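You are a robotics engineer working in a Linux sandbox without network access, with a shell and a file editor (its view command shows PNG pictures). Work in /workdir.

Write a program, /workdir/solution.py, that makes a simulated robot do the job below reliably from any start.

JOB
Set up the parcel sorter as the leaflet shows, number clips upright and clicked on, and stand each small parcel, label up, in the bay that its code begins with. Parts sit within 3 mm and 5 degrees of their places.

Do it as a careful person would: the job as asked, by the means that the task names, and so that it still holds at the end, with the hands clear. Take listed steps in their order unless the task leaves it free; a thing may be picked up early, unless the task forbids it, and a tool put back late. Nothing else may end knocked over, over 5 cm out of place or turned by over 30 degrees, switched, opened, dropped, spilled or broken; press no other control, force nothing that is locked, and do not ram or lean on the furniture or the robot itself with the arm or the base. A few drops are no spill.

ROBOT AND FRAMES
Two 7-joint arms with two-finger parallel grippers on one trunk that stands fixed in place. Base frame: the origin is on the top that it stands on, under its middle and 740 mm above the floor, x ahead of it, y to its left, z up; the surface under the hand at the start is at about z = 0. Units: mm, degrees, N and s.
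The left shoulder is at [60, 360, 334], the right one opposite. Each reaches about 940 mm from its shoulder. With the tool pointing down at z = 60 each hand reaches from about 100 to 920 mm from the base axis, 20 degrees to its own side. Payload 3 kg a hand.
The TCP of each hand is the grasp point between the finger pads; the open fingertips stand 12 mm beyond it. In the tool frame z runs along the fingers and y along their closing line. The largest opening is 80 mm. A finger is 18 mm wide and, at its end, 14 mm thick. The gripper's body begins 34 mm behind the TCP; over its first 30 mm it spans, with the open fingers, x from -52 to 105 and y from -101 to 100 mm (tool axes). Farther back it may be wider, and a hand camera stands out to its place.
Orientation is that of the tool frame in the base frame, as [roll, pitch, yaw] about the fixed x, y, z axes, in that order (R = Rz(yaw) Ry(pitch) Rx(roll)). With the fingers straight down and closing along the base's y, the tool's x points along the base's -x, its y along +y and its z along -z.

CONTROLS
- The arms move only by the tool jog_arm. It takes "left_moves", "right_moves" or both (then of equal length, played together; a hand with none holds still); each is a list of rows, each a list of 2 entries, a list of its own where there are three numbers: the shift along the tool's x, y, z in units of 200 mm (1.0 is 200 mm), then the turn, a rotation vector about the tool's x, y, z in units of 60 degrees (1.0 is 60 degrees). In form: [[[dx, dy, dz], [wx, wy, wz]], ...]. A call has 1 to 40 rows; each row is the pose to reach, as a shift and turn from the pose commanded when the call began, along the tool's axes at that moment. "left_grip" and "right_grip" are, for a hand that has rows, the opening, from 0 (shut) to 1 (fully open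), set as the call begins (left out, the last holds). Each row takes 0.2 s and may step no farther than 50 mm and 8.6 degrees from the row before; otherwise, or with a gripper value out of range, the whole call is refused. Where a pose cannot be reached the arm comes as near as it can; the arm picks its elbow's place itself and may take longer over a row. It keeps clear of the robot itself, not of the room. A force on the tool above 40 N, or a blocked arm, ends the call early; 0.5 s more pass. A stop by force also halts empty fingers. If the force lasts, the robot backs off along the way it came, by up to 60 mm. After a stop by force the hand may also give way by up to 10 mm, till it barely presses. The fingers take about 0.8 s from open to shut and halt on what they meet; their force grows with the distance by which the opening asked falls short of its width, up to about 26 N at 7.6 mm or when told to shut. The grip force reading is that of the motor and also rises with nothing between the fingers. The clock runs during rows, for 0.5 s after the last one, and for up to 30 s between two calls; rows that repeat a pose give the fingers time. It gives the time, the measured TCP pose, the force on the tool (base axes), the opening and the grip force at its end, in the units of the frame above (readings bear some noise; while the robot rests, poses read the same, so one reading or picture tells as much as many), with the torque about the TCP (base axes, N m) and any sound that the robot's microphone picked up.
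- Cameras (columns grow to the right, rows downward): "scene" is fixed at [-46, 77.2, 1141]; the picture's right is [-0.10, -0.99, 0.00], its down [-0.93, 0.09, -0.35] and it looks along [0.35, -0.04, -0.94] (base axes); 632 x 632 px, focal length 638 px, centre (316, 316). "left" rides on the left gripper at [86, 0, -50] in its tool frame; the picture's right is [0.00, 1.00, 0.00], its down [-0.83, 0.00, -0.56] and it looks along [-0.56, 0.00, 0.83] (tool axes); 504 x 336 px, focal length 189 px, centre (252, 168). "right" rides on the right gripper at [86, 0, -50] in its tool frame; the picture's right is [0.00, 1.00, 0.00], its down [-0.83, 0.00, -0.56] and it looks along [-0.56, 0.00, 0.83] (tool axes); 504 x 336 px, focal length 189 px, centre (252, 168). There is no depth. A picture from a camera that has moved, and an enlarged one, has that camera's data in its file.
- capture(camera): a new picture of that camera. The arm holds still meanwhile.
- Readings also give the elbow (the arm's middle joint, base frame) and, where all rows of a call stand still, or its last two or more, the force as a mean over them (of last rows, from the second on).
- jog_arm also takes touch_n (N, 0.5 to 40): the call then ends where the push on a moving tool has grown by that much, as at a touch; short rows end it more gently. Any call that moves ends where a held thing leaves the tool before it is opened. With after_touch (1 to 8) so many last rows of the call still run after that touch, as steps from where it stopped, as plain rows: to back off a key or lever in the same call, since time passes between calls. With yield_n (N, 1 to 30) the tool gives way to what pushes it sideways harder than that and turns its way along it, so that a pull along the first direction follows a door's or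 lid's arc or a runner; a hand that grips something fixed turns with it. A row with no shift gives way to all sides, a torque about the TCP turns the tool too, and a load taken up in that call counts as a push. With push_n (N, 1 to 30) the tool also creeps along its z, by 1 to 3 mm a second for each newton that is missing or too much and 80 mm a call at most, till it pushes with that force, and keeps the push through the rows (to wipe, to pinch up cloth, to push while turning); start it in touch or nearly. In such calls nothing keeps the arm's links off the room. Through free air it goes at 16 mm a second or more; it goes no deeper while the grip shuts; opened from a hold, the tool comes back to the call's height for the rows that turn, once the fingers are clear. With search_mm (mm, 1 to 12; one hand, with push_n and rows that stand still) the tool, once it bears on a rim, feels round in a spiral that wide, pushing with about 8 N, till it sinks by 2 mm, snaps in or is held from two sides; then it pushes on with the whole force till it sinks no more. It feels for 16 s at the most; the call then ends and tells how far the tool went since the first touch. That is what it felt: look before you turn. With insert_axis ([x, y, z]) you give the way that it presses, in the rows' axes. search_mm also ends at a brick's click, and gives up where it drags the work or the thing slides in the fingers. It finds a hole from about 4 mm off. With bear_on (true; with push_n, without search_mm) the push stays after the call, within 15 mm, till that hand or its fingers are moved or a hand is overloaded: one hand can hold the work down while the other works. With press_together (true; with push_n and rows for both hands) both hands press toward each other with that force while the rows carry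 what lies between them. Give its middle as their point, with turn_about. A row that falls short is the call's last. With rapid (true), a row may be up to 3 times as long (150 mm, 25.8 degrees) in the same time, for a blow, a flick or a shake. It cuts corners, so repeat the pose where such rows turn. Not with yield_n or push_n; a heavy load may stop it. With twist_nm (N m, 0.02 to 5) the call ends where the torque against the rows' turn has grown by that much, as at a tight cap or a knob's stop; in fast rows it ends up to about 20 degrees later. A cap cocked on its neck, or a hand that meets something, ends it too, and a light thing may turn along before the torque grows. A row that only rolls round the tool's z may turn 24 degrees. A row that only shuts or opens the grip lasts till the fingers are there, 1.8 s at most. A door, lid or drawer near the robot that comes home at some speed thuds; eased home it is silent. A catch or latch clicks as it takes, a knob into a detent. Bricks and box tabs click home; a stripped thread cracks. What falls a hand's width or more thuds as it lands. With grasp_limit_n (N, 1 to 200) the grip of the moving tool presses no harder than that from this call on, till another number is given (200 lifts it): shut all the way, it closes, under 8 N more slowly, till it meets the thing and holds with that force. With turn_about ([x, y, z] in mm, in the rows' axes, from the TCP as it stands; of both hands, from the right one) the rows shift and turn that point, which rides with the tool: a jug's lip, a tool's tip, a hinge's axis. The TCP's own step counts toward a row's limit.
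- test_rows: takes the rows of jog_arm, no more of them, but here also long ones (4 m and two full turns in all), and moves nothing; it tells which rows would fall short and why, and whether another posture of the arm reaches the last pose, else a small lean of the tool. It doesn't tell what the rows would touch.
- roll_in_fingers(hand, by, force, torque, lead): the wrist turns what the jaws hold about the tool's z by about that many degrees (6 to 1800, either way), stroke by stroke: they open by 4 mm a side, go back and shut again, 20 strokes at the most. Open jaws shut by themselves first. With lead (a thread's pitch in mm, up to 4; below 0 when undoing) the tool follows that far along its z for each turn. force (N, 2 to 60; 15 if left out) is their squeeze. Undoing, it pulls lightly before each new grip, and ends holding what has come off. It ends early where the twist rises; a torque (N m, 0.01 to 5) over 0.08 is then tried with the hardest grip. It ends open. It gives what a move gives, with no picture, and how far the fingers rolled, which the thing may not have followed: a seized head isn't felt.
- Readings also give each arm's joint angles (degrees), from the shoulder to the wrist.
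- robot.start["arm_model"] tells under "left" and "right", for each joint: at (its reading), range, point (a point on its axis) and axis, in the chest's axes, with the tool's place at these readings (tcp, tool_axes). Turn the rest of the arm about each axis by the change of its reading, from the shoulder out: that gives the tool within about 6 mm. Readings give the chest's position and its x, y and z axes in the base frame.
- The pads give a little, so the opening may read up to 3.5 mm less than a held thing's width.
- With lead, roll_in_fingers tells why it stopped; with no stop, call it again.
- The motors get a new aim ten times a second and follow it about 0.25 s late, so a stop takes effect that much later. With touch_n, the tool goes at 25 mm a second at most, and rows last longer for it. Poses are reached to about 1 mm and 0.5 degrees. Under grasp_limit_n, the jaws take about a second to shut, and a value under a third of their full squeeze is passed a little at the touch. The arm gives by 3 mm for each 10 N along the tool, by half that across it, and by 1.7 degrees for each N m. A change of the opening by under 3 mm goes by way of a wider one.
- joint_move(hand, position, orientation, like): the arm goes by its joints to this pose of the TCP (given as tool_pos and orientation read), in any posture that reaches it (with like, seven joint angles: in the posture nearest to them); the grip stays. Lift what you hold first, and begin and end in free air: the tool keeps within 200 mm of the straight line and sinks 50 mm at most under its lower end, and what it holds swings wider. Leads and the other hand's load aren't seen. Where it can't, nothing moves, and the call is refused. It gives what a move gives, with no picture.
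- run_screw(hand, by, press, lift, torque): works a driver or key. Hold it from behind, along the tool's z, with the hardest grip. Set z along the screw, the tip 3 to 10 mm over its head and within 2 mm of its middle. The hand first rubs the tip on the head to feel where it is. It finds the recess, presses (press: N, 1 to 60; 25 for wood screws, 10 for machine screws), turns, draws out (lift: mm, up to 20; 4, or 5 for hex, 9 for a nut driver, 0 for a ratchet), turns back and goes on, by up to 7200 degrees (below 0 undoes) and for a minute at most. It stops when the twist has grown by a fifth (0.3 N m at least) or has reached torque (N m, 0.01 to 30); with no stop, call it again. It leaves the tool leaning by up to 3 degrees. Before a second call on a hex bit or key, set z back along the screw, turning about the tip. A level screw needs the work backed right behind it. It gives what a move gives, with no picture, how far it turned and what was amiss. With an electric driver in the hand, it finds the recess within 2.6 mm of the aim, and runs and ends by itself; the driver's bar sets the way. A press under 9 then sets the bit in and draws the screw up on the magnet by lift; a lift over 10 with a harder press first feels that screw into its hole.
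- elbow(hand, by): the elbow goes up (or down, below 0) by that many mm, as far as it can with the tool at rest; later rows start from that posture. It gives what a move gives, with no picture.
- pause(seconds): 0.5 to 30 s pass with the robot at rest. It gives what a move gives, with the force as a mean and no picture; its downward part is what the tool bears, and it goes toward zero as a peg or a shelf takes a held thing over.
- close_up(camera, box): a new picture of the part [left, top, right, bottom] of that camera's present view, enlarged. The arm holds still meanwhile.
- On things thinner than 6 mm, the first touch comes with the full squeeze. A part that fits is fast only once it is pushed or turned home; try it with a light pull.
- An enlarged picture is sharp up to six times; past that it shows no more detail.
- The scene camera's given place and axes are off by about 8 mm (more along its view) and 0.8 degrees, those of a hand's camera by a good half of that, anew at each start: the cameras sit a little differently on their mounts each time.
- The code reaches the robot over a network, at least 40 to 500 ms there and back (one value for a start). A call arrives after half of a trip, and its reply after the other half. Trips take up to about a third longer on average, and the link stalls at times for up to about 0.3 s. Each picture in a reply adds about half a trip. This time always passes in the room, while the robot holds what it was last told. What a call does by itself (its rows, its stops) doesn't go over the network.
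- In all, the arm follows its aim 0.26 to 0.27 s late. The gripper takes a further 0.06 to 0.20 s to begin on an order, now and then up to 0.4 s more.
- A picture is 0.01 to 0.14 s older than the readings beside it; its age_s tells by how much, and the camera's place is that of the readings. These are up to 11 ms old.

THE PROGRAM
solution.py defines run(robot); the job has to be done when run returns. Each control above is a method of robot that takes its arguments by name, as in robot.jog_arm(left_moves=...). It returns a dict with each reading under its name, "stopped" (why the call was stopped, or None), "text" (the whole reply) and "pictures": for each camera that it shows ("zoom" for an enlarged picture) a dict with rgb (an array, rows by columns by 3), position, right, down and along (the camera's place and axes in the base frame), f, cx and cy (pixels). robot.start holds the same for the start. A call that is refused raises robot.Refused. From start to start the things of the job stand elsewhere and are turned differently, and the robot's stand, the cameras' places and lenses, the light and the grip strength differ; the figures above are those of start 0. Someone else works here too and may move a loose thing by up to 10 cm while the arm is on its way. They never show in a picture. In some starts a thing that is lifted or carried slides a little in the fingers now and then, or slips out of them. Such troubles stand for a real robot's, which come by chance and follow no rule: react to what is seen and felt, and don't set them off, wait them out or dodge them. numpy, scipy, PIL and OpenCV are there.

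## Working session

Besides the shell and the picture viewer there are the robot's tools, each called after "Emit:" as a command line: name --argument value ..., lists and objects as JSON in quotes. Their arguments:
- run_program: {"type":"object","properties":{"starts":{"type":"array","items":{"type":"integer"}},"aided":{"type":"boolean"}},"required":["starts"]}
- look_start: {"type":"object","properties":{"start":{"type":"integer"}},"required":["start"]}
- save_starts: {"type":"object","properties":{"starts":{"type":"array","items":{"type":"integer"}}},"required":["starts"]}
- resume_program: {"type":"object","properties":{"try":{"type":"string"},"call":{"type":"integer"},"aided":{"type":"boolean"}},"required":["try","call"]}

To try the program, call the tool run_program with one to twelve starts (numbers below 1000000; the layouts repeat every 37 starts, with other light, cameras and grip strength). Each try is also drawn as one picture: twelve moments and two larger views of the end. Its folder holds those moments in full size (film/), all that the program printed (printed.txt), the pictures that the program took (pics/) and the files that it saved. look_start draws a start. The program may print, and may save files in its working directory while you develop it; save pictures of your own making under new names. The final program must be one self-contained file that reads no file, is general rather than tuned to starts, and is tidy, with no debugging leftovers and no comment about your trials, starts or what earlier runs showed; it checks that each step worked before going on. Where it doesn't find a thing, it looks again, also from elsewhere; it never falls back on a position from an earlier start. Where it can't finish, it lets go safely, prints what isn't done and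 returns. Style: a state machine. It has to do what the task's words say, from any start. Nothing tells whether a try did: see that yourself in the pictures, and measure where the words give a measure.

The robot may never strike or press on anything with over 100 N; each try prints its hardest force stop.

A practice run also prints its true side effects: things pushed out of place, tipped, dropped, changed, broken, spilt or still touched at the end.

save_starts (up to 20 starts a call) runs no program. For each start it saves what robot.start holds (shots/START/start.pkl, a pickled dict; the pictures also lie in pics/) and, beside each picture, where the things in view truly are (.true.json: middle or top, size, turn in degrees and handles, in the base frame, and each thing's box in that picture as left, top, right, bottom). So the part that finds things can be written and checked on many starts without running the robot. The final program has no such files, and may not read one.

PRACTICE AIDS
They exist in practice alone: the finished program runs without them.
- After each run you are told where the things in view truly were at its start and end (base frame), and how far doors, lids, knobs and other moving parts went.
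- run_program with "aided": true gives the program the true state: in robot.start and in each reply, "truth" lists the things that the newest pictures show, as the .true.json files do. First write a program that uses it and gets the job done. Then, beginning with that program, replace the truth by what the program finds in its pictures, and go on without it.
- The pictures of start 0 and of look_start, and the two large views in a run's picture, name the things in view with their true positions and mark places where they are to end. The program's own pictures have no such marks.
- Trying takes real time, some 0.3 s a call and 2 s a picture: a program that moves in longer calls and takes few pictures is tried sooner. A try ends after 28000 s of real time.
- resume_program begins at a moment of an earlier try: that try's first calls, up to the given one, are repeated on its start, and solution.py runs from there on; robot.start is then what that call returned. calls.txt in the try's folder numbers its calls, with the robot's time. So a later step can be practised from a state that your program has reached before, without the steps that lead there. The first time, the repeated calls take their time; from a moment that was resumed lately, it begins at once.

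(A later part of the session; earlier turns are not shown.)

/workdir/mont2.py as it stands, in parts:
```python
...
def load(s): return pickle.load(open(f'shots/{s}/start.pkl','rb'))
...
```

View /workdir/v/mall.png

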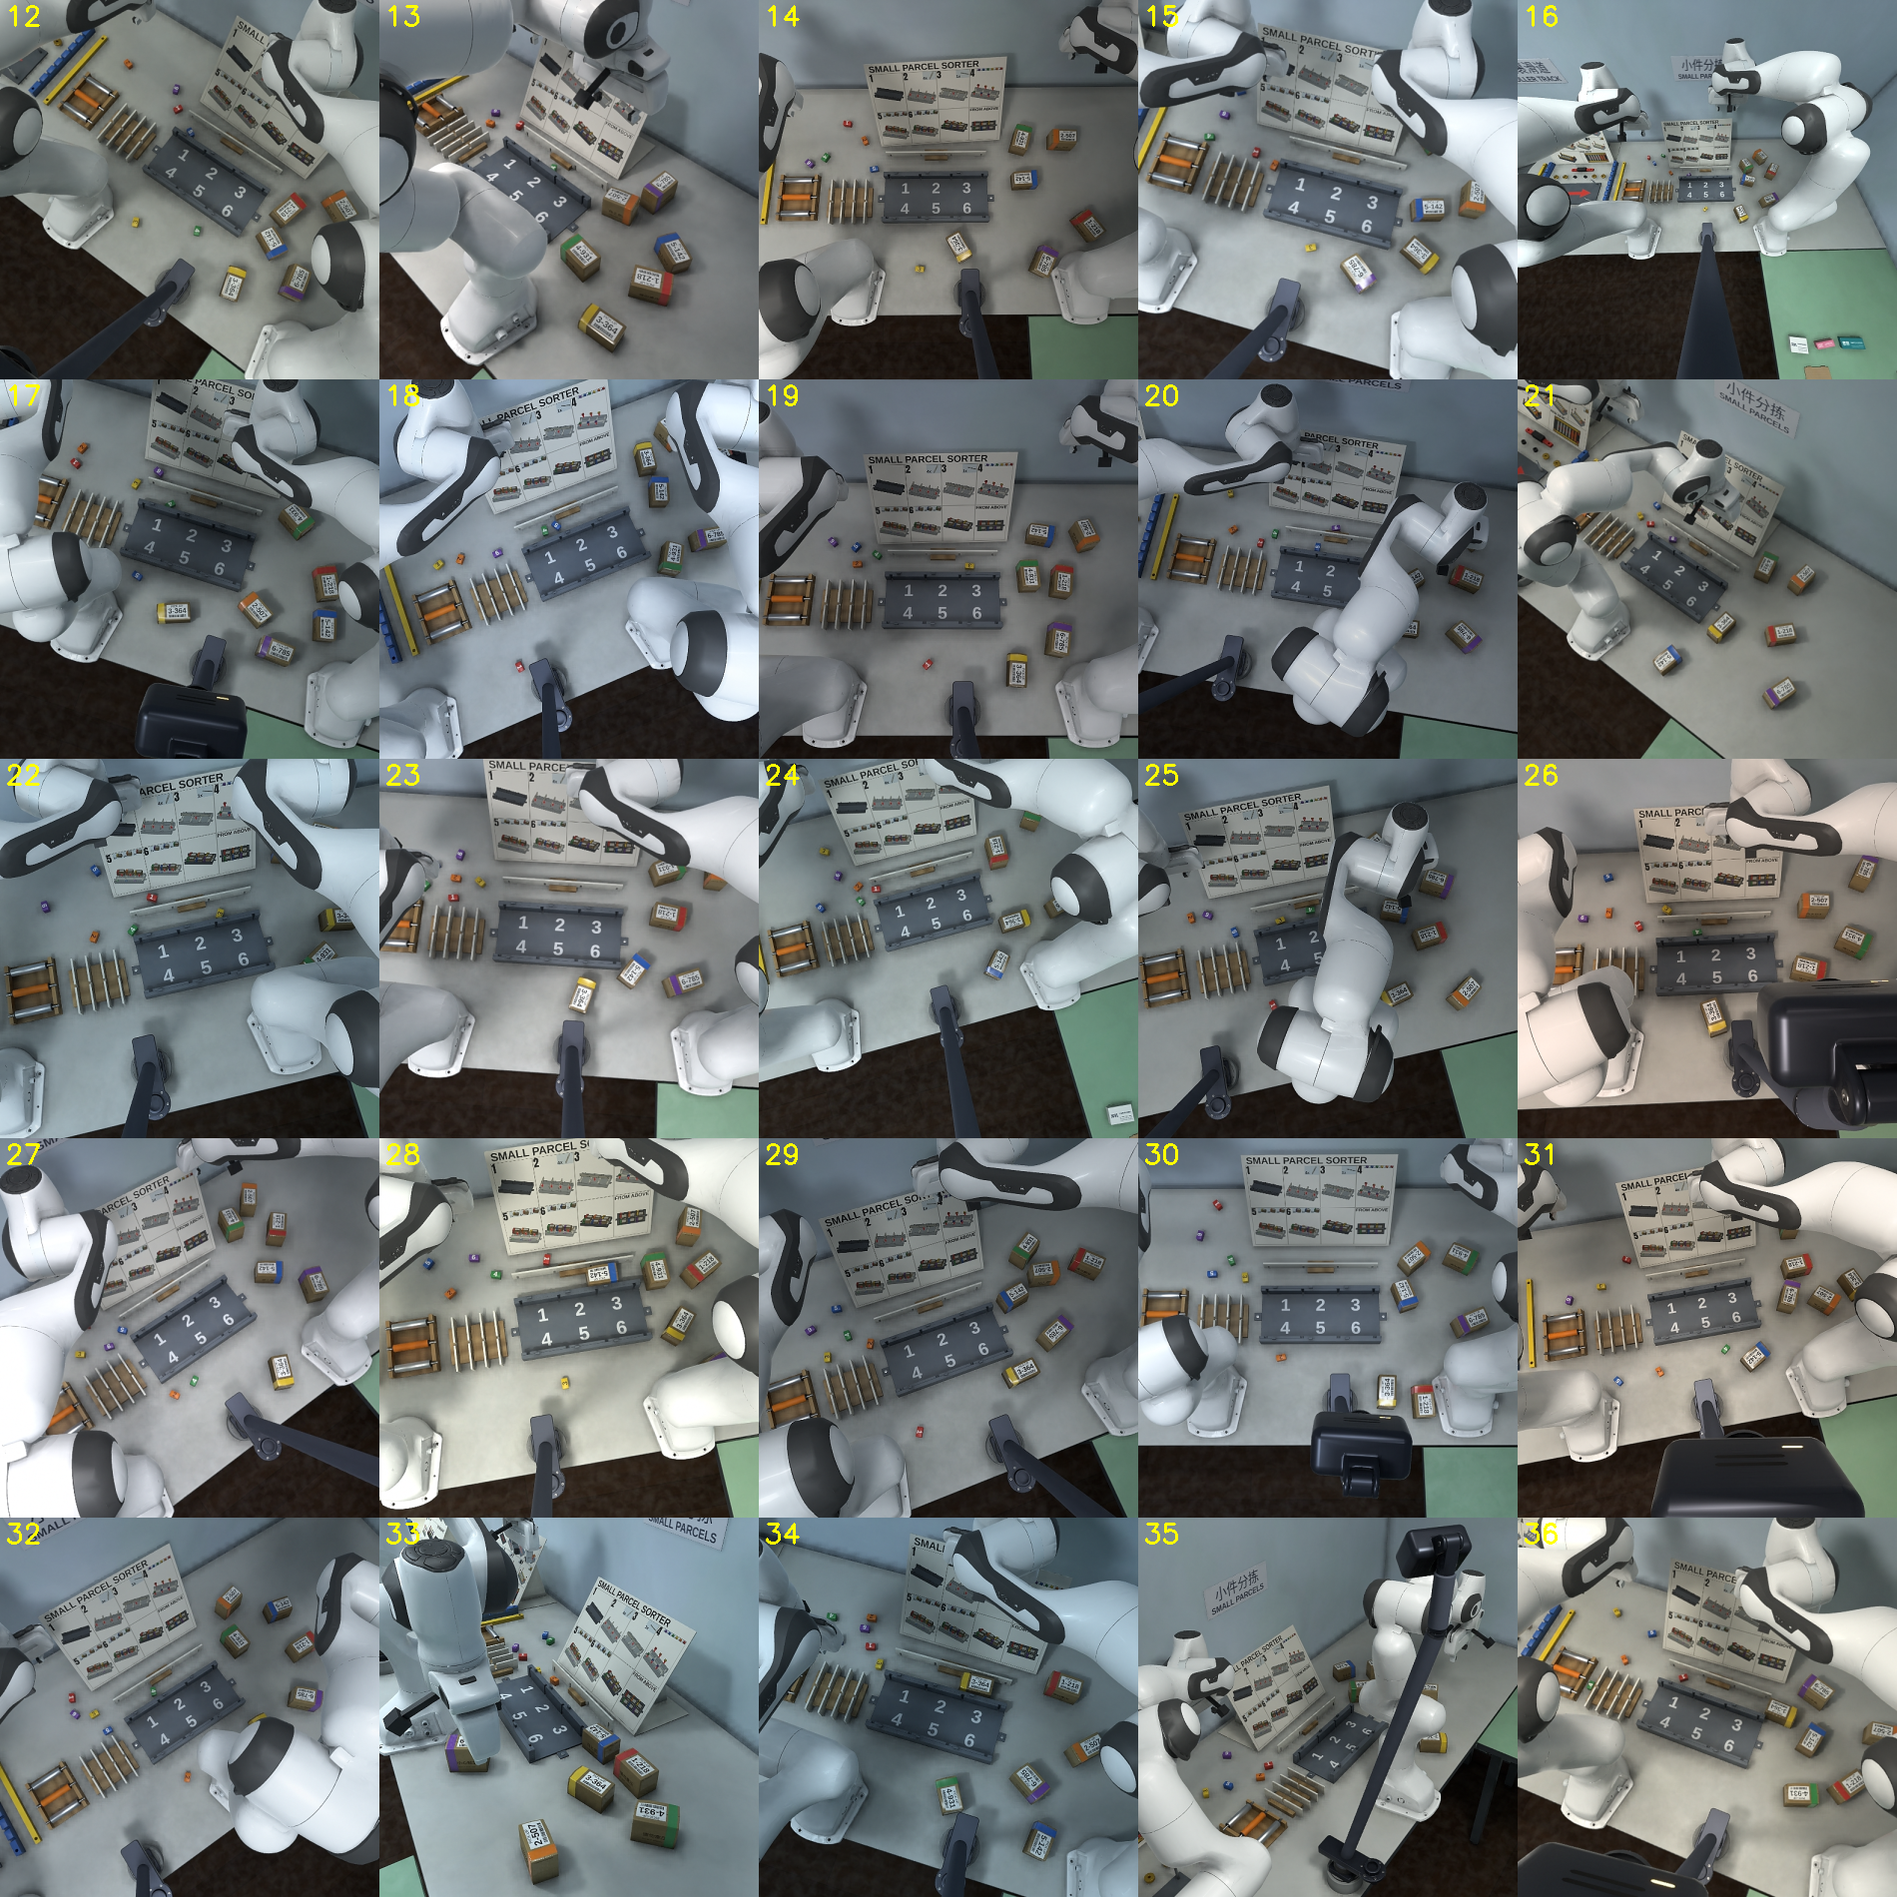

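```bash
cd /workdir; cat > solution.py <<'E'
import numpy as np
def run(robot):
    for box in ([180,100,300,200],[290,100,420,200],[180,170,300,250],[290,170,420,250],[200,270,310,400],[290,270,400,400],[110,290,200,380],[200,235,400,290]):
        r=robot.close_up(camera='scene',box=box)
        p=r['pictures']['zoom']
        print(r['text'],p['rgb'].shape,{k:v for k,v in p.items() if k!='rgb'})
E
```

```text
(no output)
```

Emit:
run_program --starts '[14]'

```text
start 14: the program ran to its end; ended at 1 s after 8 calls; force stops 0; side effects: none; picture: runs/003_start14/film.png
truly, at the start (base frame, mm): short divider middle [296.0, 452.0, 22.0], turned 0.0 degrees; short divider middle [296.0, 414.0, 22.0], turned 0.0 degrees; short divider middle [296.0, 376.0, 22.0], turned 0.0 degrees; short divider middle [296.0, 338.0, 22.0], turned 0.0 degrees; long divider middle [466.0, 105.0, 22.0], turned -90.0 degrees; small parcel middle [210.0, -389.0, 31.0], turned -145.0 degrees; small parcel middle [507.0, -329.0, 36.0], turned -93.0 degrees; small parcel middle [143.0, 29.0, 28.0], turned 29.0 degrees; small parcel middle [510.0, -187.0, 34.0], turned 163.0 degrees; small parcel middle [365.0, -194.0, 29.0], turned 93.0 degrees; small parcel middle [97.0, -235.0, 38.0], turned 153.0 degrees; number clip middle [586.0, 423.0, 10.0], turned 82.0 degrees; number clip middle [520.0, 357.0, 10.0], turned -155.0 degrees; number clip middle [76.0, 156.0, 10.0], turned -97.0 degrees; number clip middle [458.0, 491.0, 10.0], turned 148.0 degrees; number clip middle [414.0, 319.0, 10.0], turned 99.0 degrees
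truly, at the end (base frame, mm): short divider middle [296.0, 452.0, 22.0], turned 0.0 degrees; short divider middle [296.0, 414.0, 22.0], turned 0.0 degrees; short divider middle [296.0, 376.0, 22.0], turned 0.0 degrees; short divider middle [296.0, 338.0, 22.0], turned 0.0 degrees; long divider middle [466.0, 105.0, 22.0], turned -90.0 degrees; small parcel middle [210.0, -389.0, 31.0], turned -145.0 degrees; small parcel middle [507.0, -329.0, 36.0], turned -93.0 degrees; small parcel middle [143.0, 29.0, 28.0], turned 29.0 degrees; small parcel middle [510.0, -187.0, 34.0], turned 163.0 degrees; small parcel middle [365.0, -194.0, 29.0], turned 93.0 degrees; small parcel middle [97.0, -235.0, 38.0], turned 153.0 degrees; number clip middle [586.0, 423.0, 10.0], turned 82.0 degrees; number clip middle [520.0, 357.0, 10.0], turned -155.0 degrees; number clip middle [76.0, 156.0, 10.0], turned -97.0 degrees; number clip middle [458.0, 491.0, 10.0], turned 148.0 degrees; number clip middle [414.0, 319.0, 10.0], turned 99.0 degrees
5.27 times; it has an f, cx and cy of its own (632, 632, 3) {'position': array([  54.7,   61.1, 1118.7]), 'right': array([-0.0058, -1.    ,  0.    ]), 'down': array([-0.9676,  0.0056, -0.2525]), 'along': array([ 0.2525, -0.0015, -0.9676]), 'f': 2915.8, 'cx': 716.3, 'cy': 1190.3, 'age_s': 0.058}
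4.86 times; it has an f, cx and cy of its own (632, 632, 3) {'position': array([  54.7,   61.1, 1118.7]), 'right': array([-0.0058, -1.    ,  0.    ]), 'down': array([-0.9676,  0.0056, -0.2525]), 'along': array([ 0.2525, -0.0015, -0.9676]), 'f': 2691.5, 'cx': 126.4, 'cy': 1123.0, 'age_s': 0.112}
5.27 times; it has an f, cx and cy of its own (632, 632, 3) {'position': array([  54.7,   61.1, 1118.7]), 'right': array([-0.0058, -1.    ,  0.    ]), 'down': array([-0.9676,  0.0056, -0.2525]), 'along': array([ 0.2525, -0.0015, -0.9676]), 'f': 2915.8, 'cx': 716.3, 'cy': 874.3, 'age_s': 0.065}
4.86 times; it has an f, cx and cy of its own (632, 632, 3) {'position': array([  54.7,   61.1, 1118.7]), 'right': array([-0.0058, -1.    ,  0.    ]), 'down': array([-0.9676,  0.0056, -0.2525]), 'along': array([ 0.2525, -0.0015, -0.9676]), 'f': 2691.5, 'cx': 126.4, 'cy': 831.3, 'age_s': 0.119}
4.86 times; it has an f, cx and cy of its own (632, 632, 3) {'position': array([  54.7,   61.1, 1118.7]), 'right': array([-0.0058, -1.    ,  0.    ]), 'down': array([-0.9676,  0.0056, -0.2525]), 'along': array([ 0.2525, -0.0015, -0.9676]), 'f': 2691.5, 'cx': 612.6, 'cy': 223.6, 'age_s': 0.096}
4.86 times; it has an f, cx and cy of its own (632, 632, 3) {'position': array([  54.7,   61.1, 1118.7]), 'right': array([-0.0058, -1.    ,  0.    ]), 'down': array([-0.9676,  0.0056, -0.2525]), 'along': array([ 0.2525, -0.0015, -0.9676]), 'f': 2691.5, 'cx': 175.0, 'cy': 223.6, 'age_s': 0.073}
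7.02 times; it has an f, cx and cy of its own (632, 632, 3) {'position': array([  54.7,   61.1, 1118.7]), 'right': array([-0.0058, -1.    ,  0.    ]), 'down': array([-0.9676,  0.0056, -0.2525]), 'along': array([ 0.2525, -0.0015, -0.9676]), 'f': 3887.7, 'cx': 1446.6, 'cy': 182.6, 'age_s': 0.106}
3.16 times; it has an f, cx and cy of its own (632, 632, 3) {'position': array([  54.7,   61.1, 1118.7]), 'right': array([-0.0058, -1.    ,  0.    ]), 'down': array([-0.9676,  0.0056, -0.2525]), 'along': array([ 0.2525, -0.0015, -0.9676]), 'f': 1749.5, 'cx': 366.6, 'cy': 485.1, 'age_s': 0.073}
```

```bash
cd /workdir; ls -R runs/003_start14; cat runs/003_start14/calls.txt; cat > tile.py <<'E'
import sys,cv2,numpy as np
# usage: tile.py out ncols scale files...
out,nc,sc=sys.argv[1],int(sys.argv[2]),float(sys.argv[3])
ims=[cv2.imread(f) for f in sys.argv[4:]]
ims=[cv2.resize(i,None,fx=sc,fy=sc,interpolation=cv2.INTER_AREA if sc<1 else cv2.INTER_CUBIC) for i in ims]
H=max(i.shape[0] for i in ims);W=max(i.shape[1] for i in ims)
nr=(len(ims)+nc-1)//nc
m=np.zeros((nr*H,nc*W,3),np.uint8)
for k,(i,f) in enumerate(zip(ims,sys.argv[4:])):
    i=i.copy();cv2.putText(i,f.split('/')[-1][:-4],(3,14),0,0.45,(0,255,255),1)
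    m[k//nc*H:k//nc*H+i.shape[0],k%nc*W:k%nc*W+i.shape[1]]=i
cv2.imwrite(out,m)
E
python3 tile.py v/a.png 2 1.3 $(ls runs/003_start14/pics/*zoom*.png | head -4); python3 tile.py v/b.png 2 1.3 $(ls runs/003_start14/pics/*zoom*.png | tail -4)
```

```text
runs/003_start14:
calls.txt
film
film.png
pics
printed.txt
solution.py

runs/003_start14/film:
00_0s.png
01_0s.png
02_0s.png
03_0s.png
04_0s.png
05_0s.png
06_1s.png
07_1s.png
08_1s.png
09_1s.png
10_1s.png
11_1s.png

runs/003_start14/pics:
000_left.json
000_left.png
000_right.json
000_right.png
000_scene.json
000_scene.png
001_zoom.json
001_zoom.png
002_zoom.json
002_zoom.png
003_zoom.json
003_zoom.png
004_zoom.json
004_zoom.png
005_zoom.json
005_zoom.png
006_zoom.json
006_zoom.png
007_zoom.json
007_zoom.png
008_zoom.json
008_zoom.png
1 0.1 s close_up
2 0.2 s close_up
3 0.5 s close_up
4 0.6 s close_up
5 0.7 s close_up
6 0.8 s close_up
7 0.9 s close_up
8 1.0 s close_up
```

View /workdir/v/a.png

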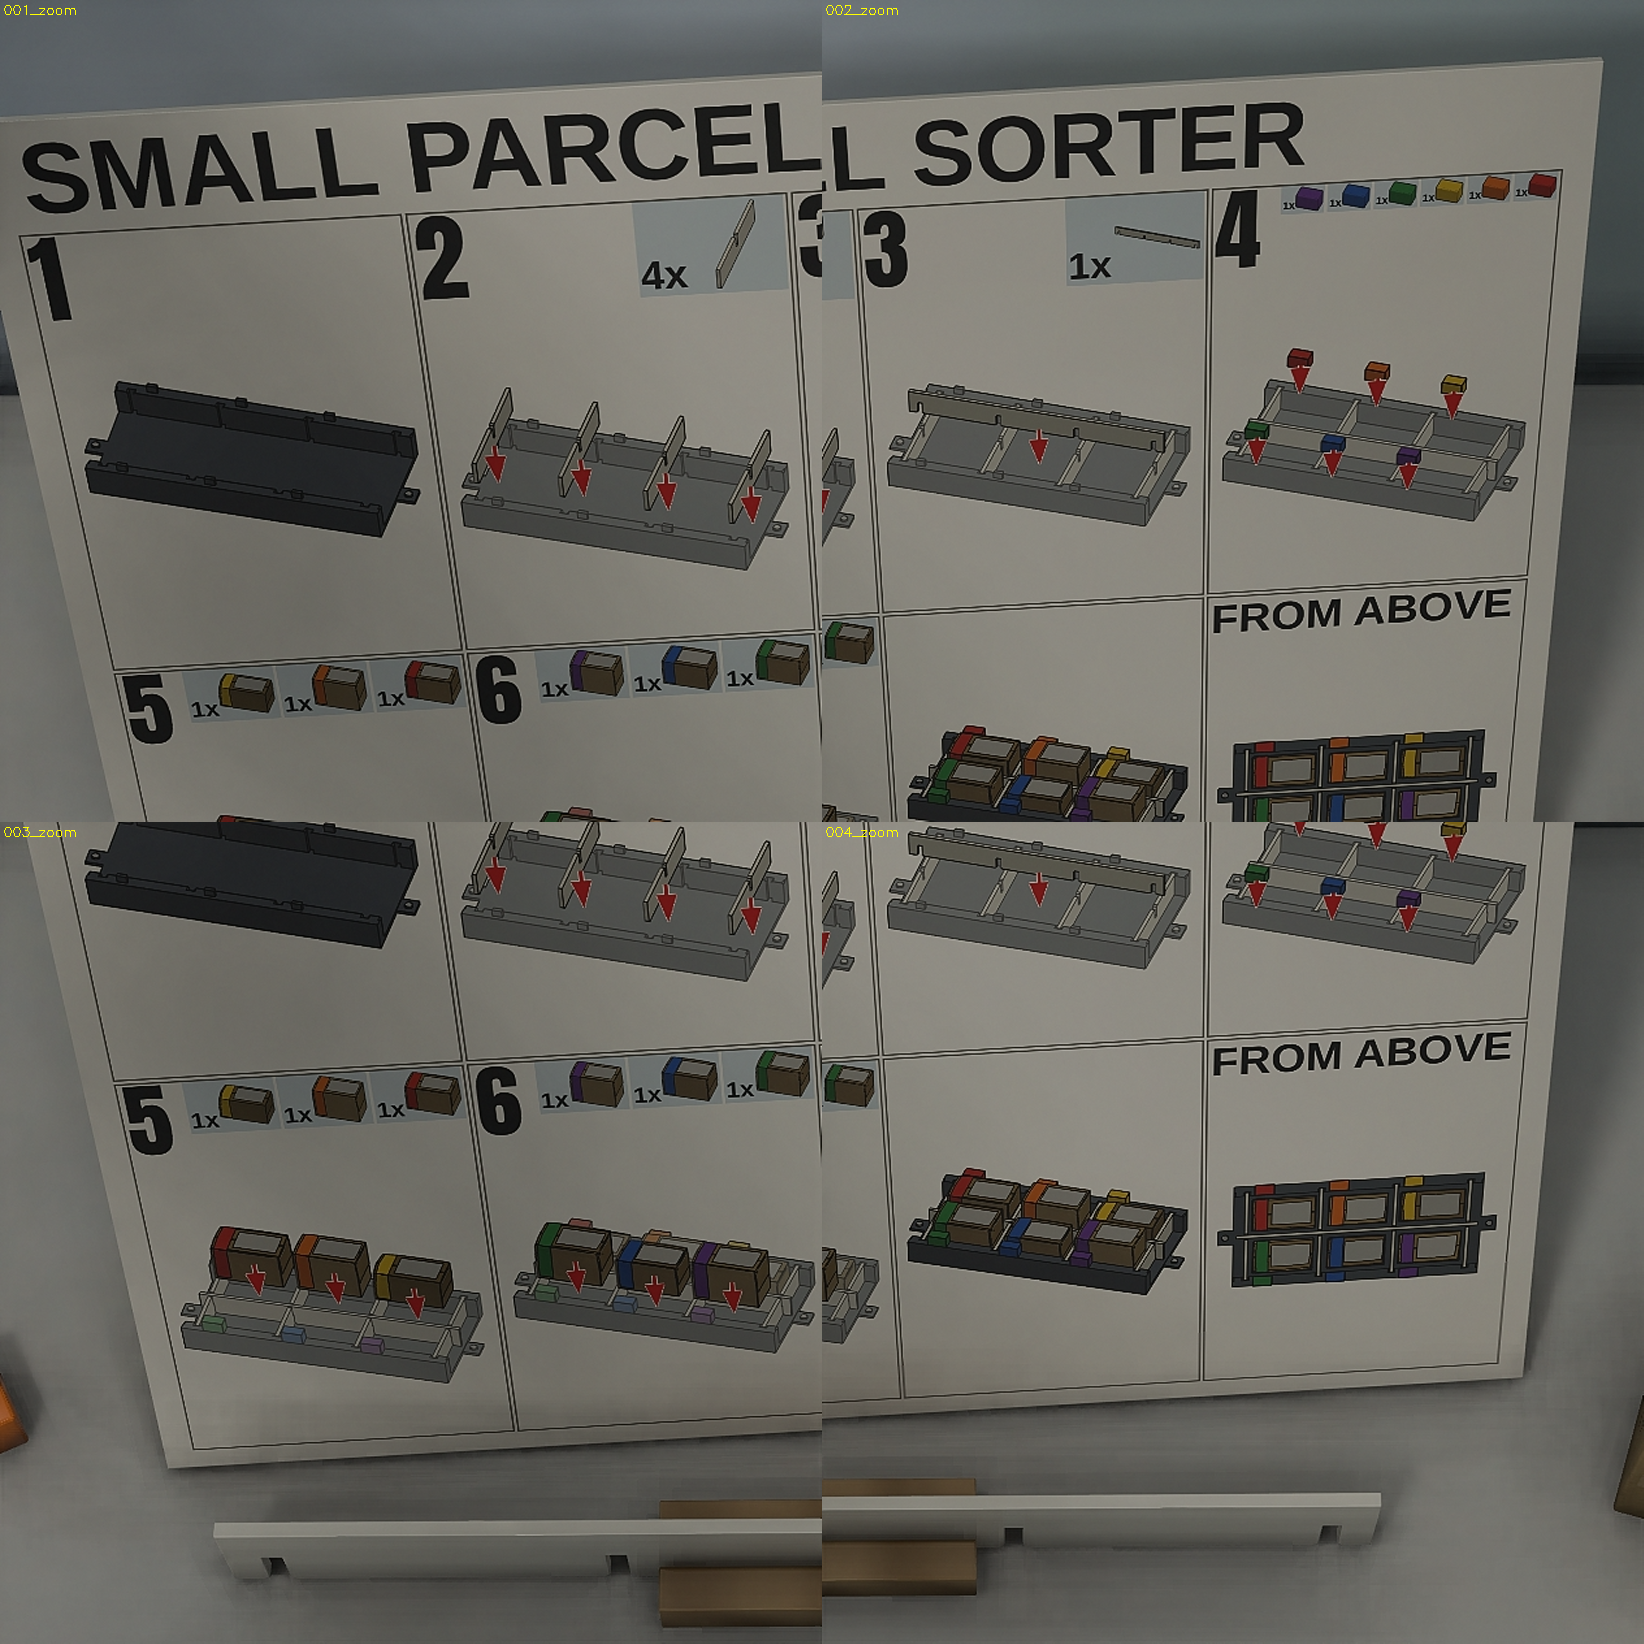

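View /workdir/v/b.png

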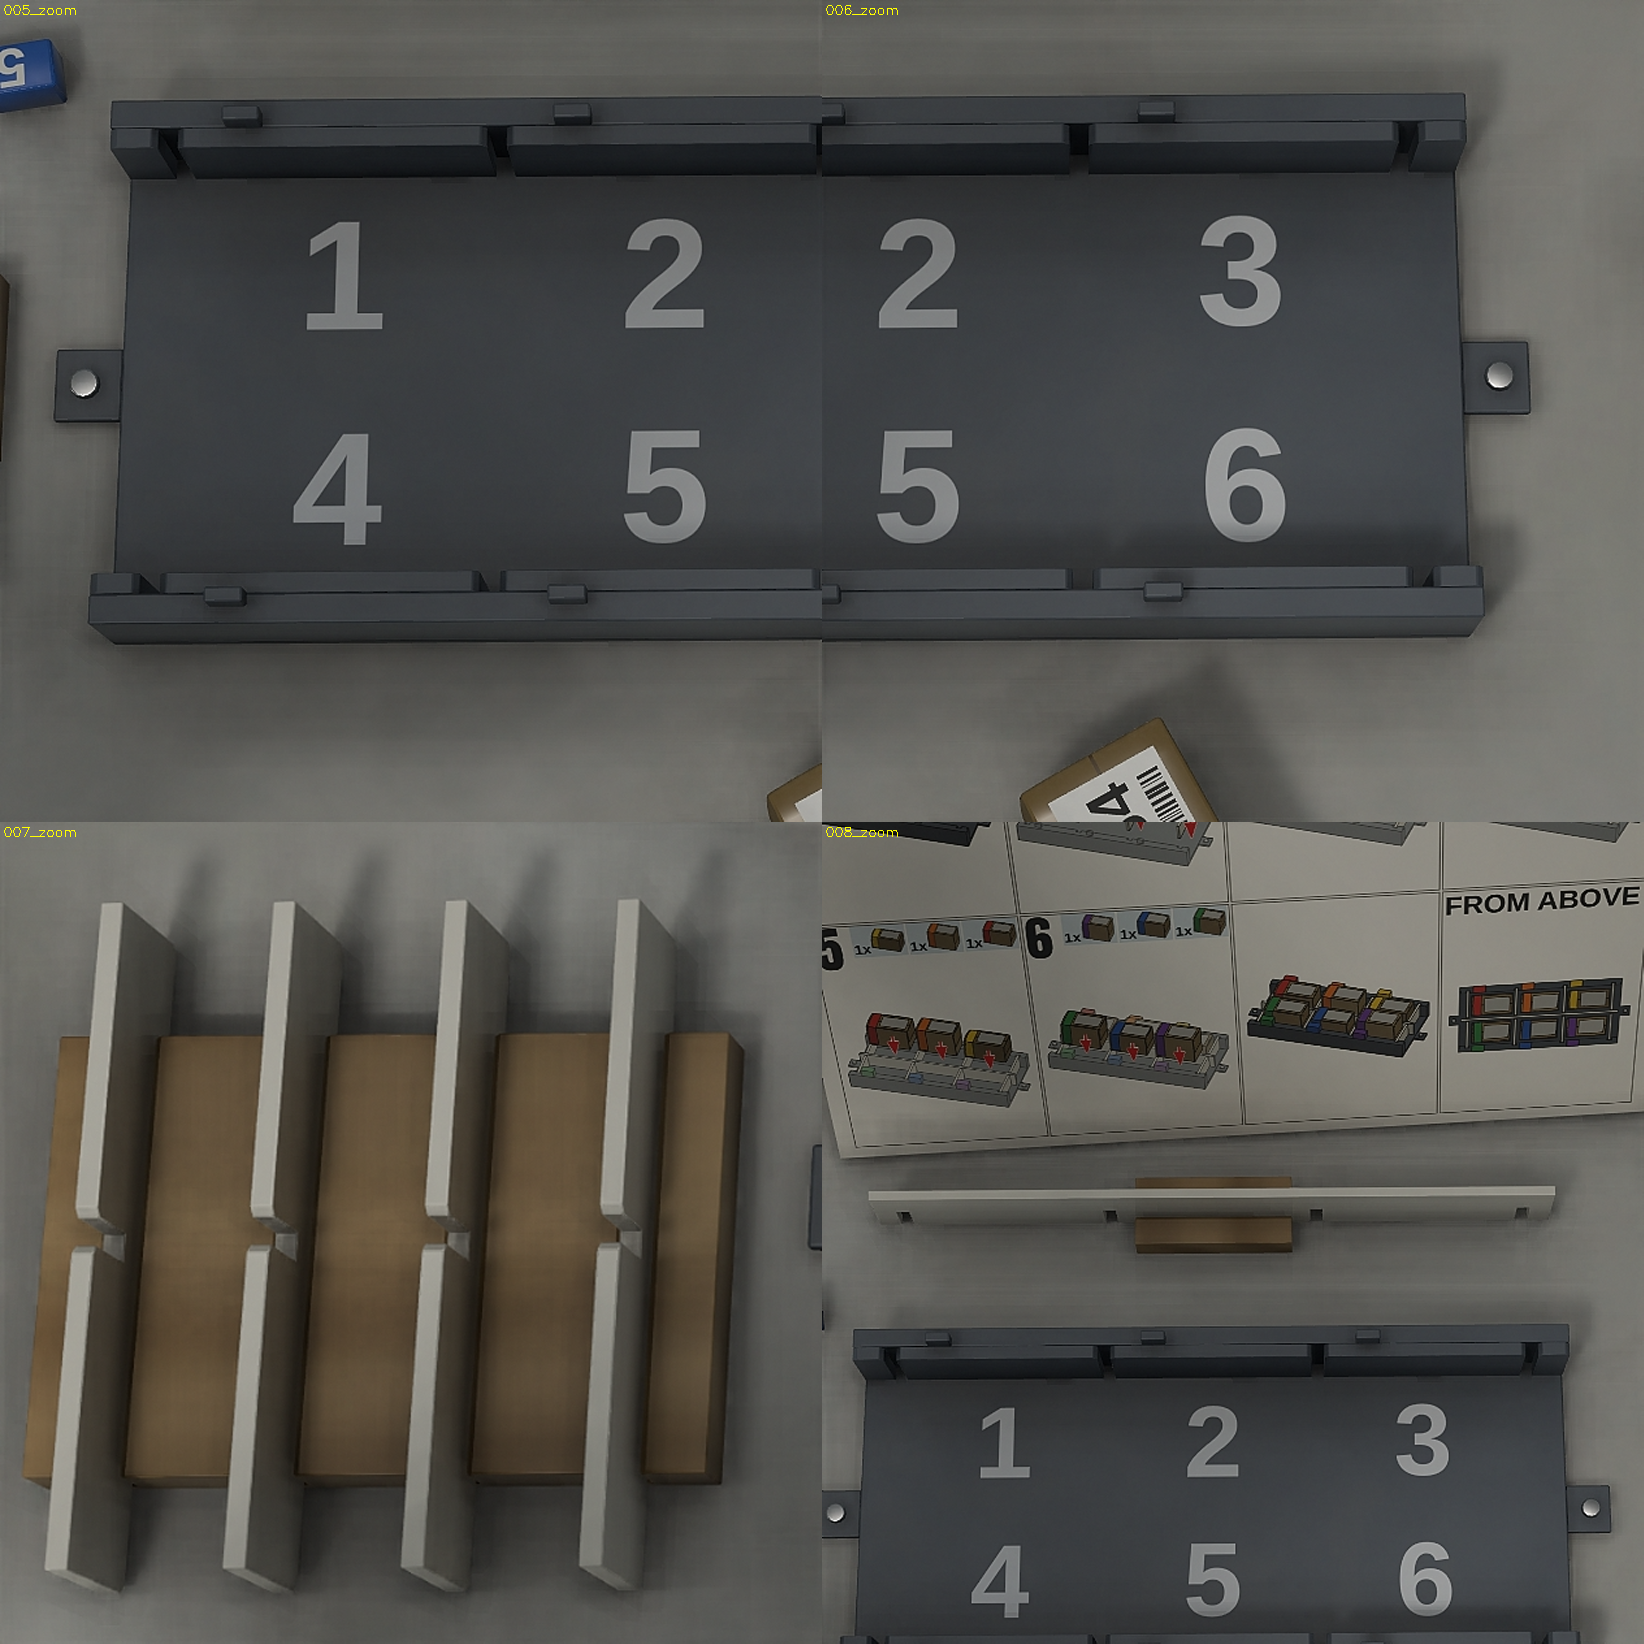

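View /workdir/runs/003_start14/film.png

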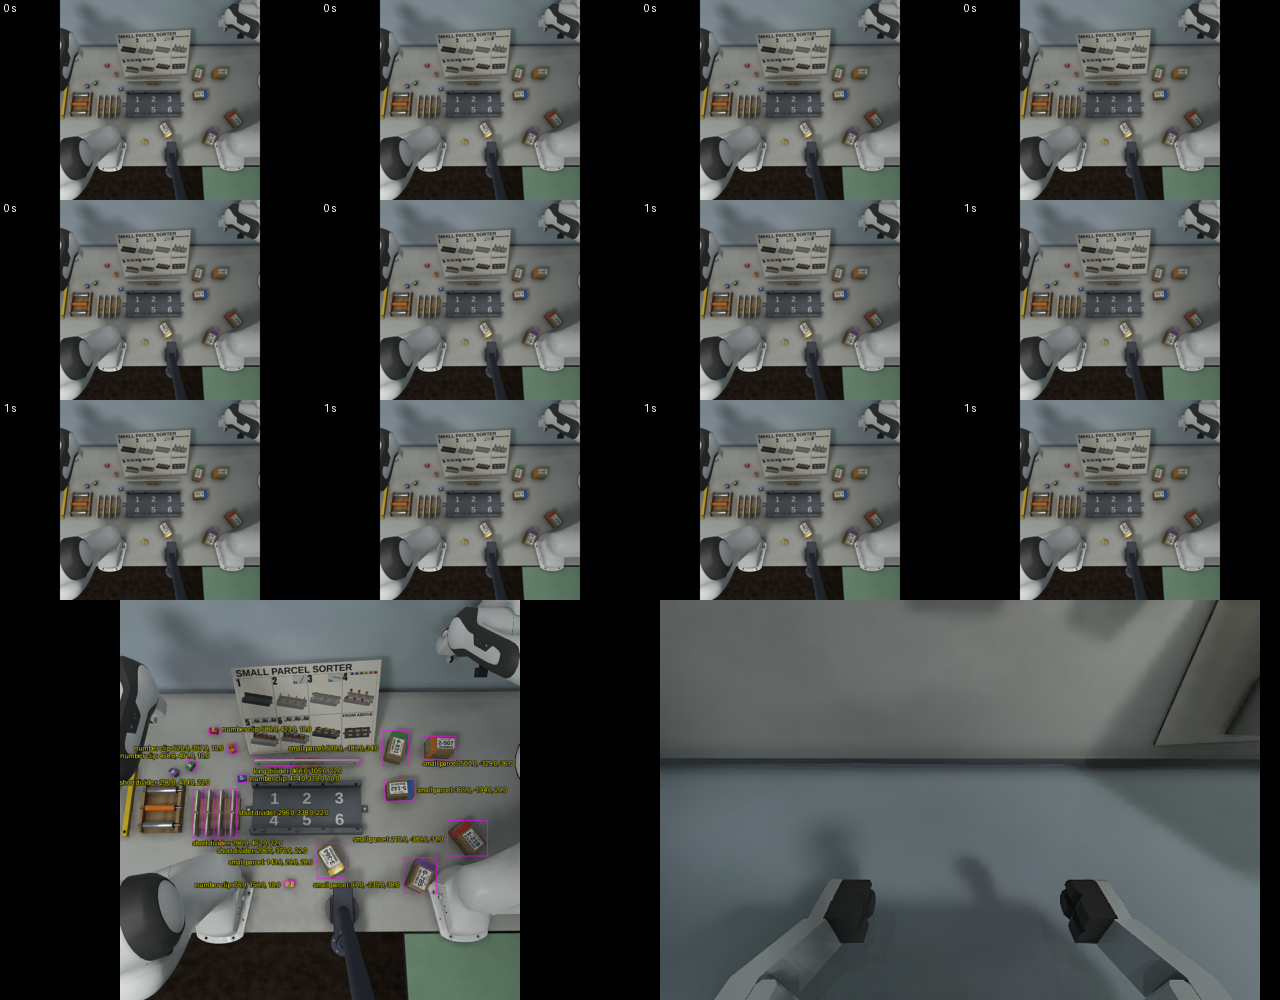

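```bash
cd /workdir; cat > stats.py <<'E'
import pickle,sys,numpy as np,cv2,json,collections
import matplotlib
E
python3 stats.py 2>&1 | tail -1; cat > stats.py <<'E'
import pickle,sys,numpy as np,cv2,json,collections
sizes=collections.Counter()
img=np.full((800,1500,3),255,np.uint8)
def px(x,y): return (int(750-y),int(750-x))
for s in range(37):
    th={}
    for c in ['scene','left','right']:
        for t in json.load(open(f'shots/{s}/pics/000_{c}.true.json'))['things']:
            th[(t['name'],tuple(t['centre']))]=t
    ld=[t for t in th.values() if t['name']=='long divider'][0]['centre']
    for t in th.values():
        sizes[(t['name'],tuple(t['size']),t['tilt'])]+=1
        if t['name'] in('steel roller','sorter leaflet'): print(s,t,ld)
        c=np.array(t['centre'][:2])-ld[:2]+[466,0];a=np.radians(t['yaw']);R=np.array([[np.cos(a),-np.sin(a)],[np.sin(a),np.cos(a)]])
        pts=[c+R@(np.array(t['size'][:2])/2*k) for k in ([1,1],[1,-1],[-1,-1],[-1,1])]
        cv2.polylines(img,[np.array([px(*p) for p in pts])],True,{'number clip':(255,0,0),'small parcel':(0,100,200)}.get(t['name'],(0,0,0)),1)
for x in range(0,800,100): cv2.putText(img,str(x),(5,750-x),0,0.5,(0,0,0))
for y in range(-700,800,100): cv2.putText(img,str(y),(750-y,790),0,0.5,(0,0,0))
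cv2.imwrite('v/a.png',img)
for k,v in sizes.items(): print(k,v)
E
python3 stats.py
```

```text
ModuleNotFoundError: No module named 'matplotlib'
3 {'name': 'sorter leaflet', 'centre': [617.0, 115.0, 133.0], 'size': [420.0, 193.0, 265.0], 'yaw': -84.0, 'tilt': 0, 'foot_top_z': [0.0, 265.0], 'box': [168, 47, 504, 279]} [466.0, 155.0, 22.0]
3 {'name': 'steel roller', 'centre': [370.0, 620.0, 24.0], 'size': [20.0, 20.0, 132.0], 'yaw': 0.0, 'tilt': 90, 'foot_top_z': [12.0, 36.0]} [466.0, 155.0, 22.0]
5 {'name': 'sorter leaflet', 'centre': [607.0, -368.0, 133.0], 'size': [420.0, 193.0, 265.0], 'yaw': -95.0, 'tilt': 0, 'foot_top_z': [0.0, 265.0], 'box': [167, 158, 415, 336]} [466.0, -345.0, 22.0]
13 {'name': 'sorter leaflet', 'centre': [610.0, -102.0, 133.0], 'size': [420.0, 193.0, 265.0], 'yaw': -89.0, 'tilt': 0, 'foot_top_z': [0.0, 265.0], 'box': [269, 135, 504, 291]} [466.0, -145.0, 22.0]
('short divider', (148.0, 5.0, 36.0), 0) 148
('long divider', (344.0, 5.0, 36.0), 0) 37
('small parcel', (89.0, 53.0, 62.0), 0) 36
('small parcel', (83.0, 49.0, 72.0), 0) 36
('small parcel', (91.0, 48.0, 55.0), 0) 35
('small parcel', (85.0, 54.0, 68.0), 0) 36
('small parcel', (81.0, 51.0, 58.0), 0) 36
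('small parcel', (88.0, 50.0, 76.0), 0) 34
('number clip', (28.0, 17.0, 20.0), 0) 190
('sorter leaflet', (420.0, 193.0, 265.0), 0) 3
('steel roller', (20.0, 20.0, 132.0), 90) 1
```

View /workdir/v/a.png

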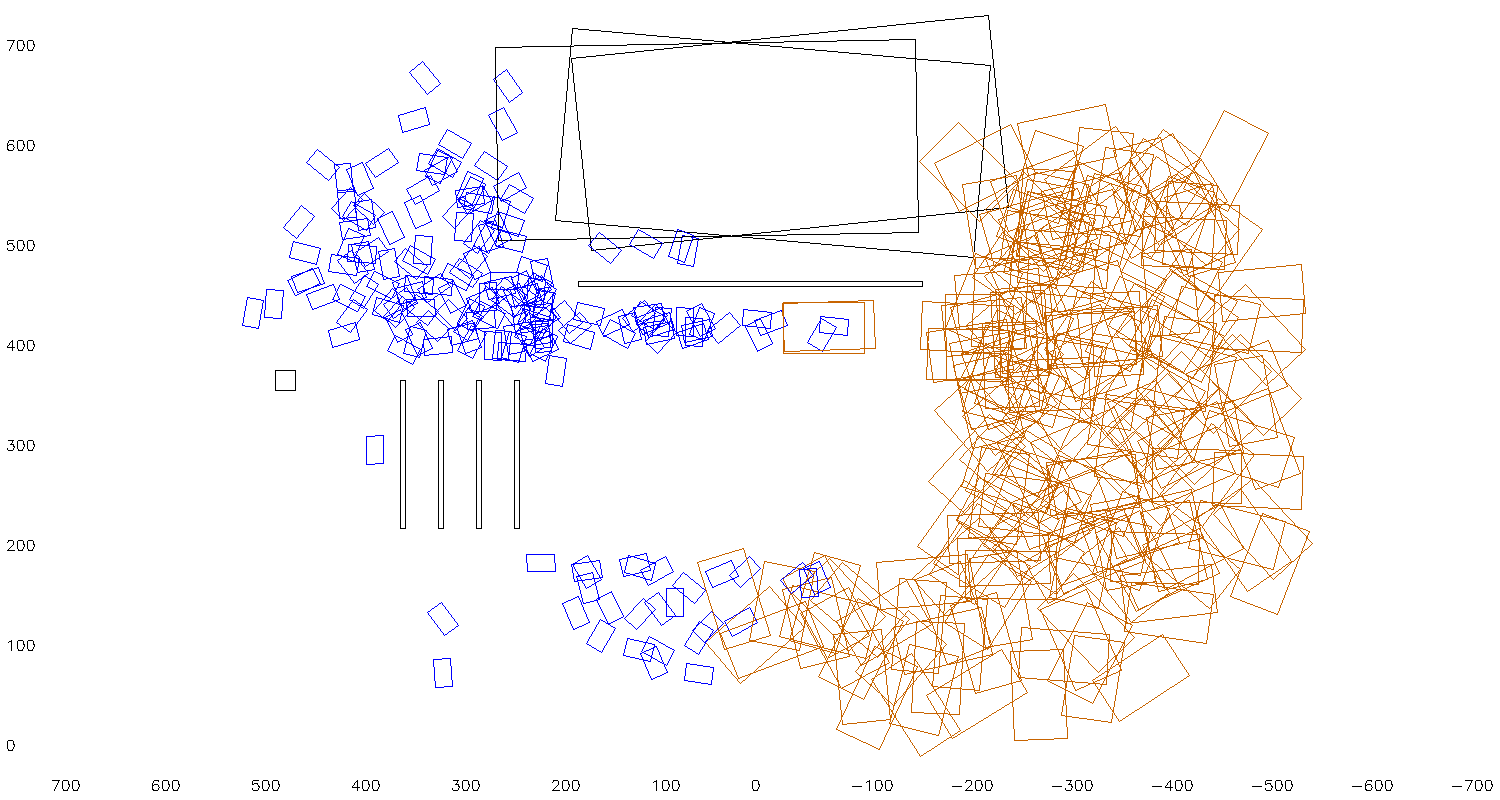

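```bash
cd /workdir; cat > lib.py <<'E'
import numpy as np, time, pickle, cv2
from scipy.spatial.transform import Rotation as Rot
np.set_printoptions(precision=2,suppress=True,linewidth=160)
def rz(a): return Rot.from_euler('z',a,degrees=True).as_matrix()
def ry(a): return Rot.from_euler('y',a,degrees=True).as_matrix()
def rx(a): return Rot.from_euler('x',a,degrees=True).as_matrix()
DOWN=np.diag([-1.,1,-1])
def down(yaw=0,pitch=0,roll=0): return rz(yaw)@DOWN@ry(pitch)@rx(roll)
class Bot:
    def __init__(s,robot):
        s.r=robot; s.last=dict(robot.start); s.log=[]
    def upd(s,r):
        s.last.update(r); return r
    def pose(s,h):
        return np.array(s.last[h+'_tool_pos']),Rot.from_euler('xyz',s.last[h+'_orientation'],degrees=True).as_matrix()
    def rows(s,h,p,R,step=40,turn=8):
        p0,R0=s.pose(h)
        d=R0.T@(np.array(p)-p0); w=Rot.from_matrix(R0.T@R).as_rotvec(degrees=True)
        n=int(max(1,np.ceil(np.linalg.norm(d)/step),np.ceil(np.linalg.norm(w)/turn)))
        return [[(d*k/n/200).tolist(),(w*k/n/60).tolist()] for k in range(1,n+1)]
    def go(s,h,p,R,grip=None,step=40,turn=8,hold=0,**kw):
        rows=s.rows(h,p,R,step,turn)
        rows=rows+[rows[-1]]*hold
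        a={h+'_moves':rows[:40]}
        if grip is not None: a[h+'_grip']=grip/80
        t=time.time()
        r=s.upd(s.r.jog_arm(**a,**kw))
        q,Q=s.pose(h)
        print('go',h,np.array(p,float),'err',q-p,Rot.from_matrix(Q@R.T).as_rotvec(degrees=True),'F',r[h+'_ft_force'],'w',r[h+'_width'],r['stopped'],'t',r['t'],'real %.1f'%(time.time()-t),list(r['pictures']))
        return r
    def shot(s,cam,box=None,tag=''):
        t=time.time()
        if box is None: r=s.r.capture(camera=cam); p=r['pictures'][cam]
        else: r=s.r.close_up(camera=cam,box=[int(b) for b in box]); p=r['pictures']['zoom']
        p=dict(p); p['cam']=cam; p['tag']=tag; p['truth']=r.get('truth')
        if cam!='scene': p['tool']=s.pose(cam); p['width']=s.last[cam+'_width']
        s.log.append(p)
        print('shot',cam,box,'real %.1f'%(time.time()-t),p['rgb'].shape)
        return p
    def save(s): pickle.dump(s.log,open('log.pkl','wb'))
E
cat > solution.py <<'E'
import sys,os; sys.path.insert(0,'/workdir')
from lib import *
def run(robot):
    print(os.getcwd(), [a for a in dir(robot) if not a.startswith('_')])
    b=Bot(robot)
    print(robot.start.get('truth'))
    r=b.go('right',[450,-300,300],down(0))
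    print(r['text']); print(r.keys())
    r=b.go('left',[330,105,200],down(0,-25))
    b.shot('left')
    r=b.go('left',[330,105,200],down(0,-25))
    b.shot('left',[126,50,378,218])
    r=b.go('left',[250,200,100],down(0,0))
    b.shot('left')
    b.shot('left',[126,100,378,268])
    r=b.go('left',[250,200,100],down(0,0),grip=0,hold=5)
    b.shot('left')
    b.shot('left',[190,200,316,284])
    b.shot('scene')
    print(robot.test_rows(left_moves=[[[0,0,0],[0,0,2]],[[-3,0,0],[0,0,2]]])['text'])
    print(robot.pause(seconds=0.5))
    b.save()
E
```

```text
(no output)
```

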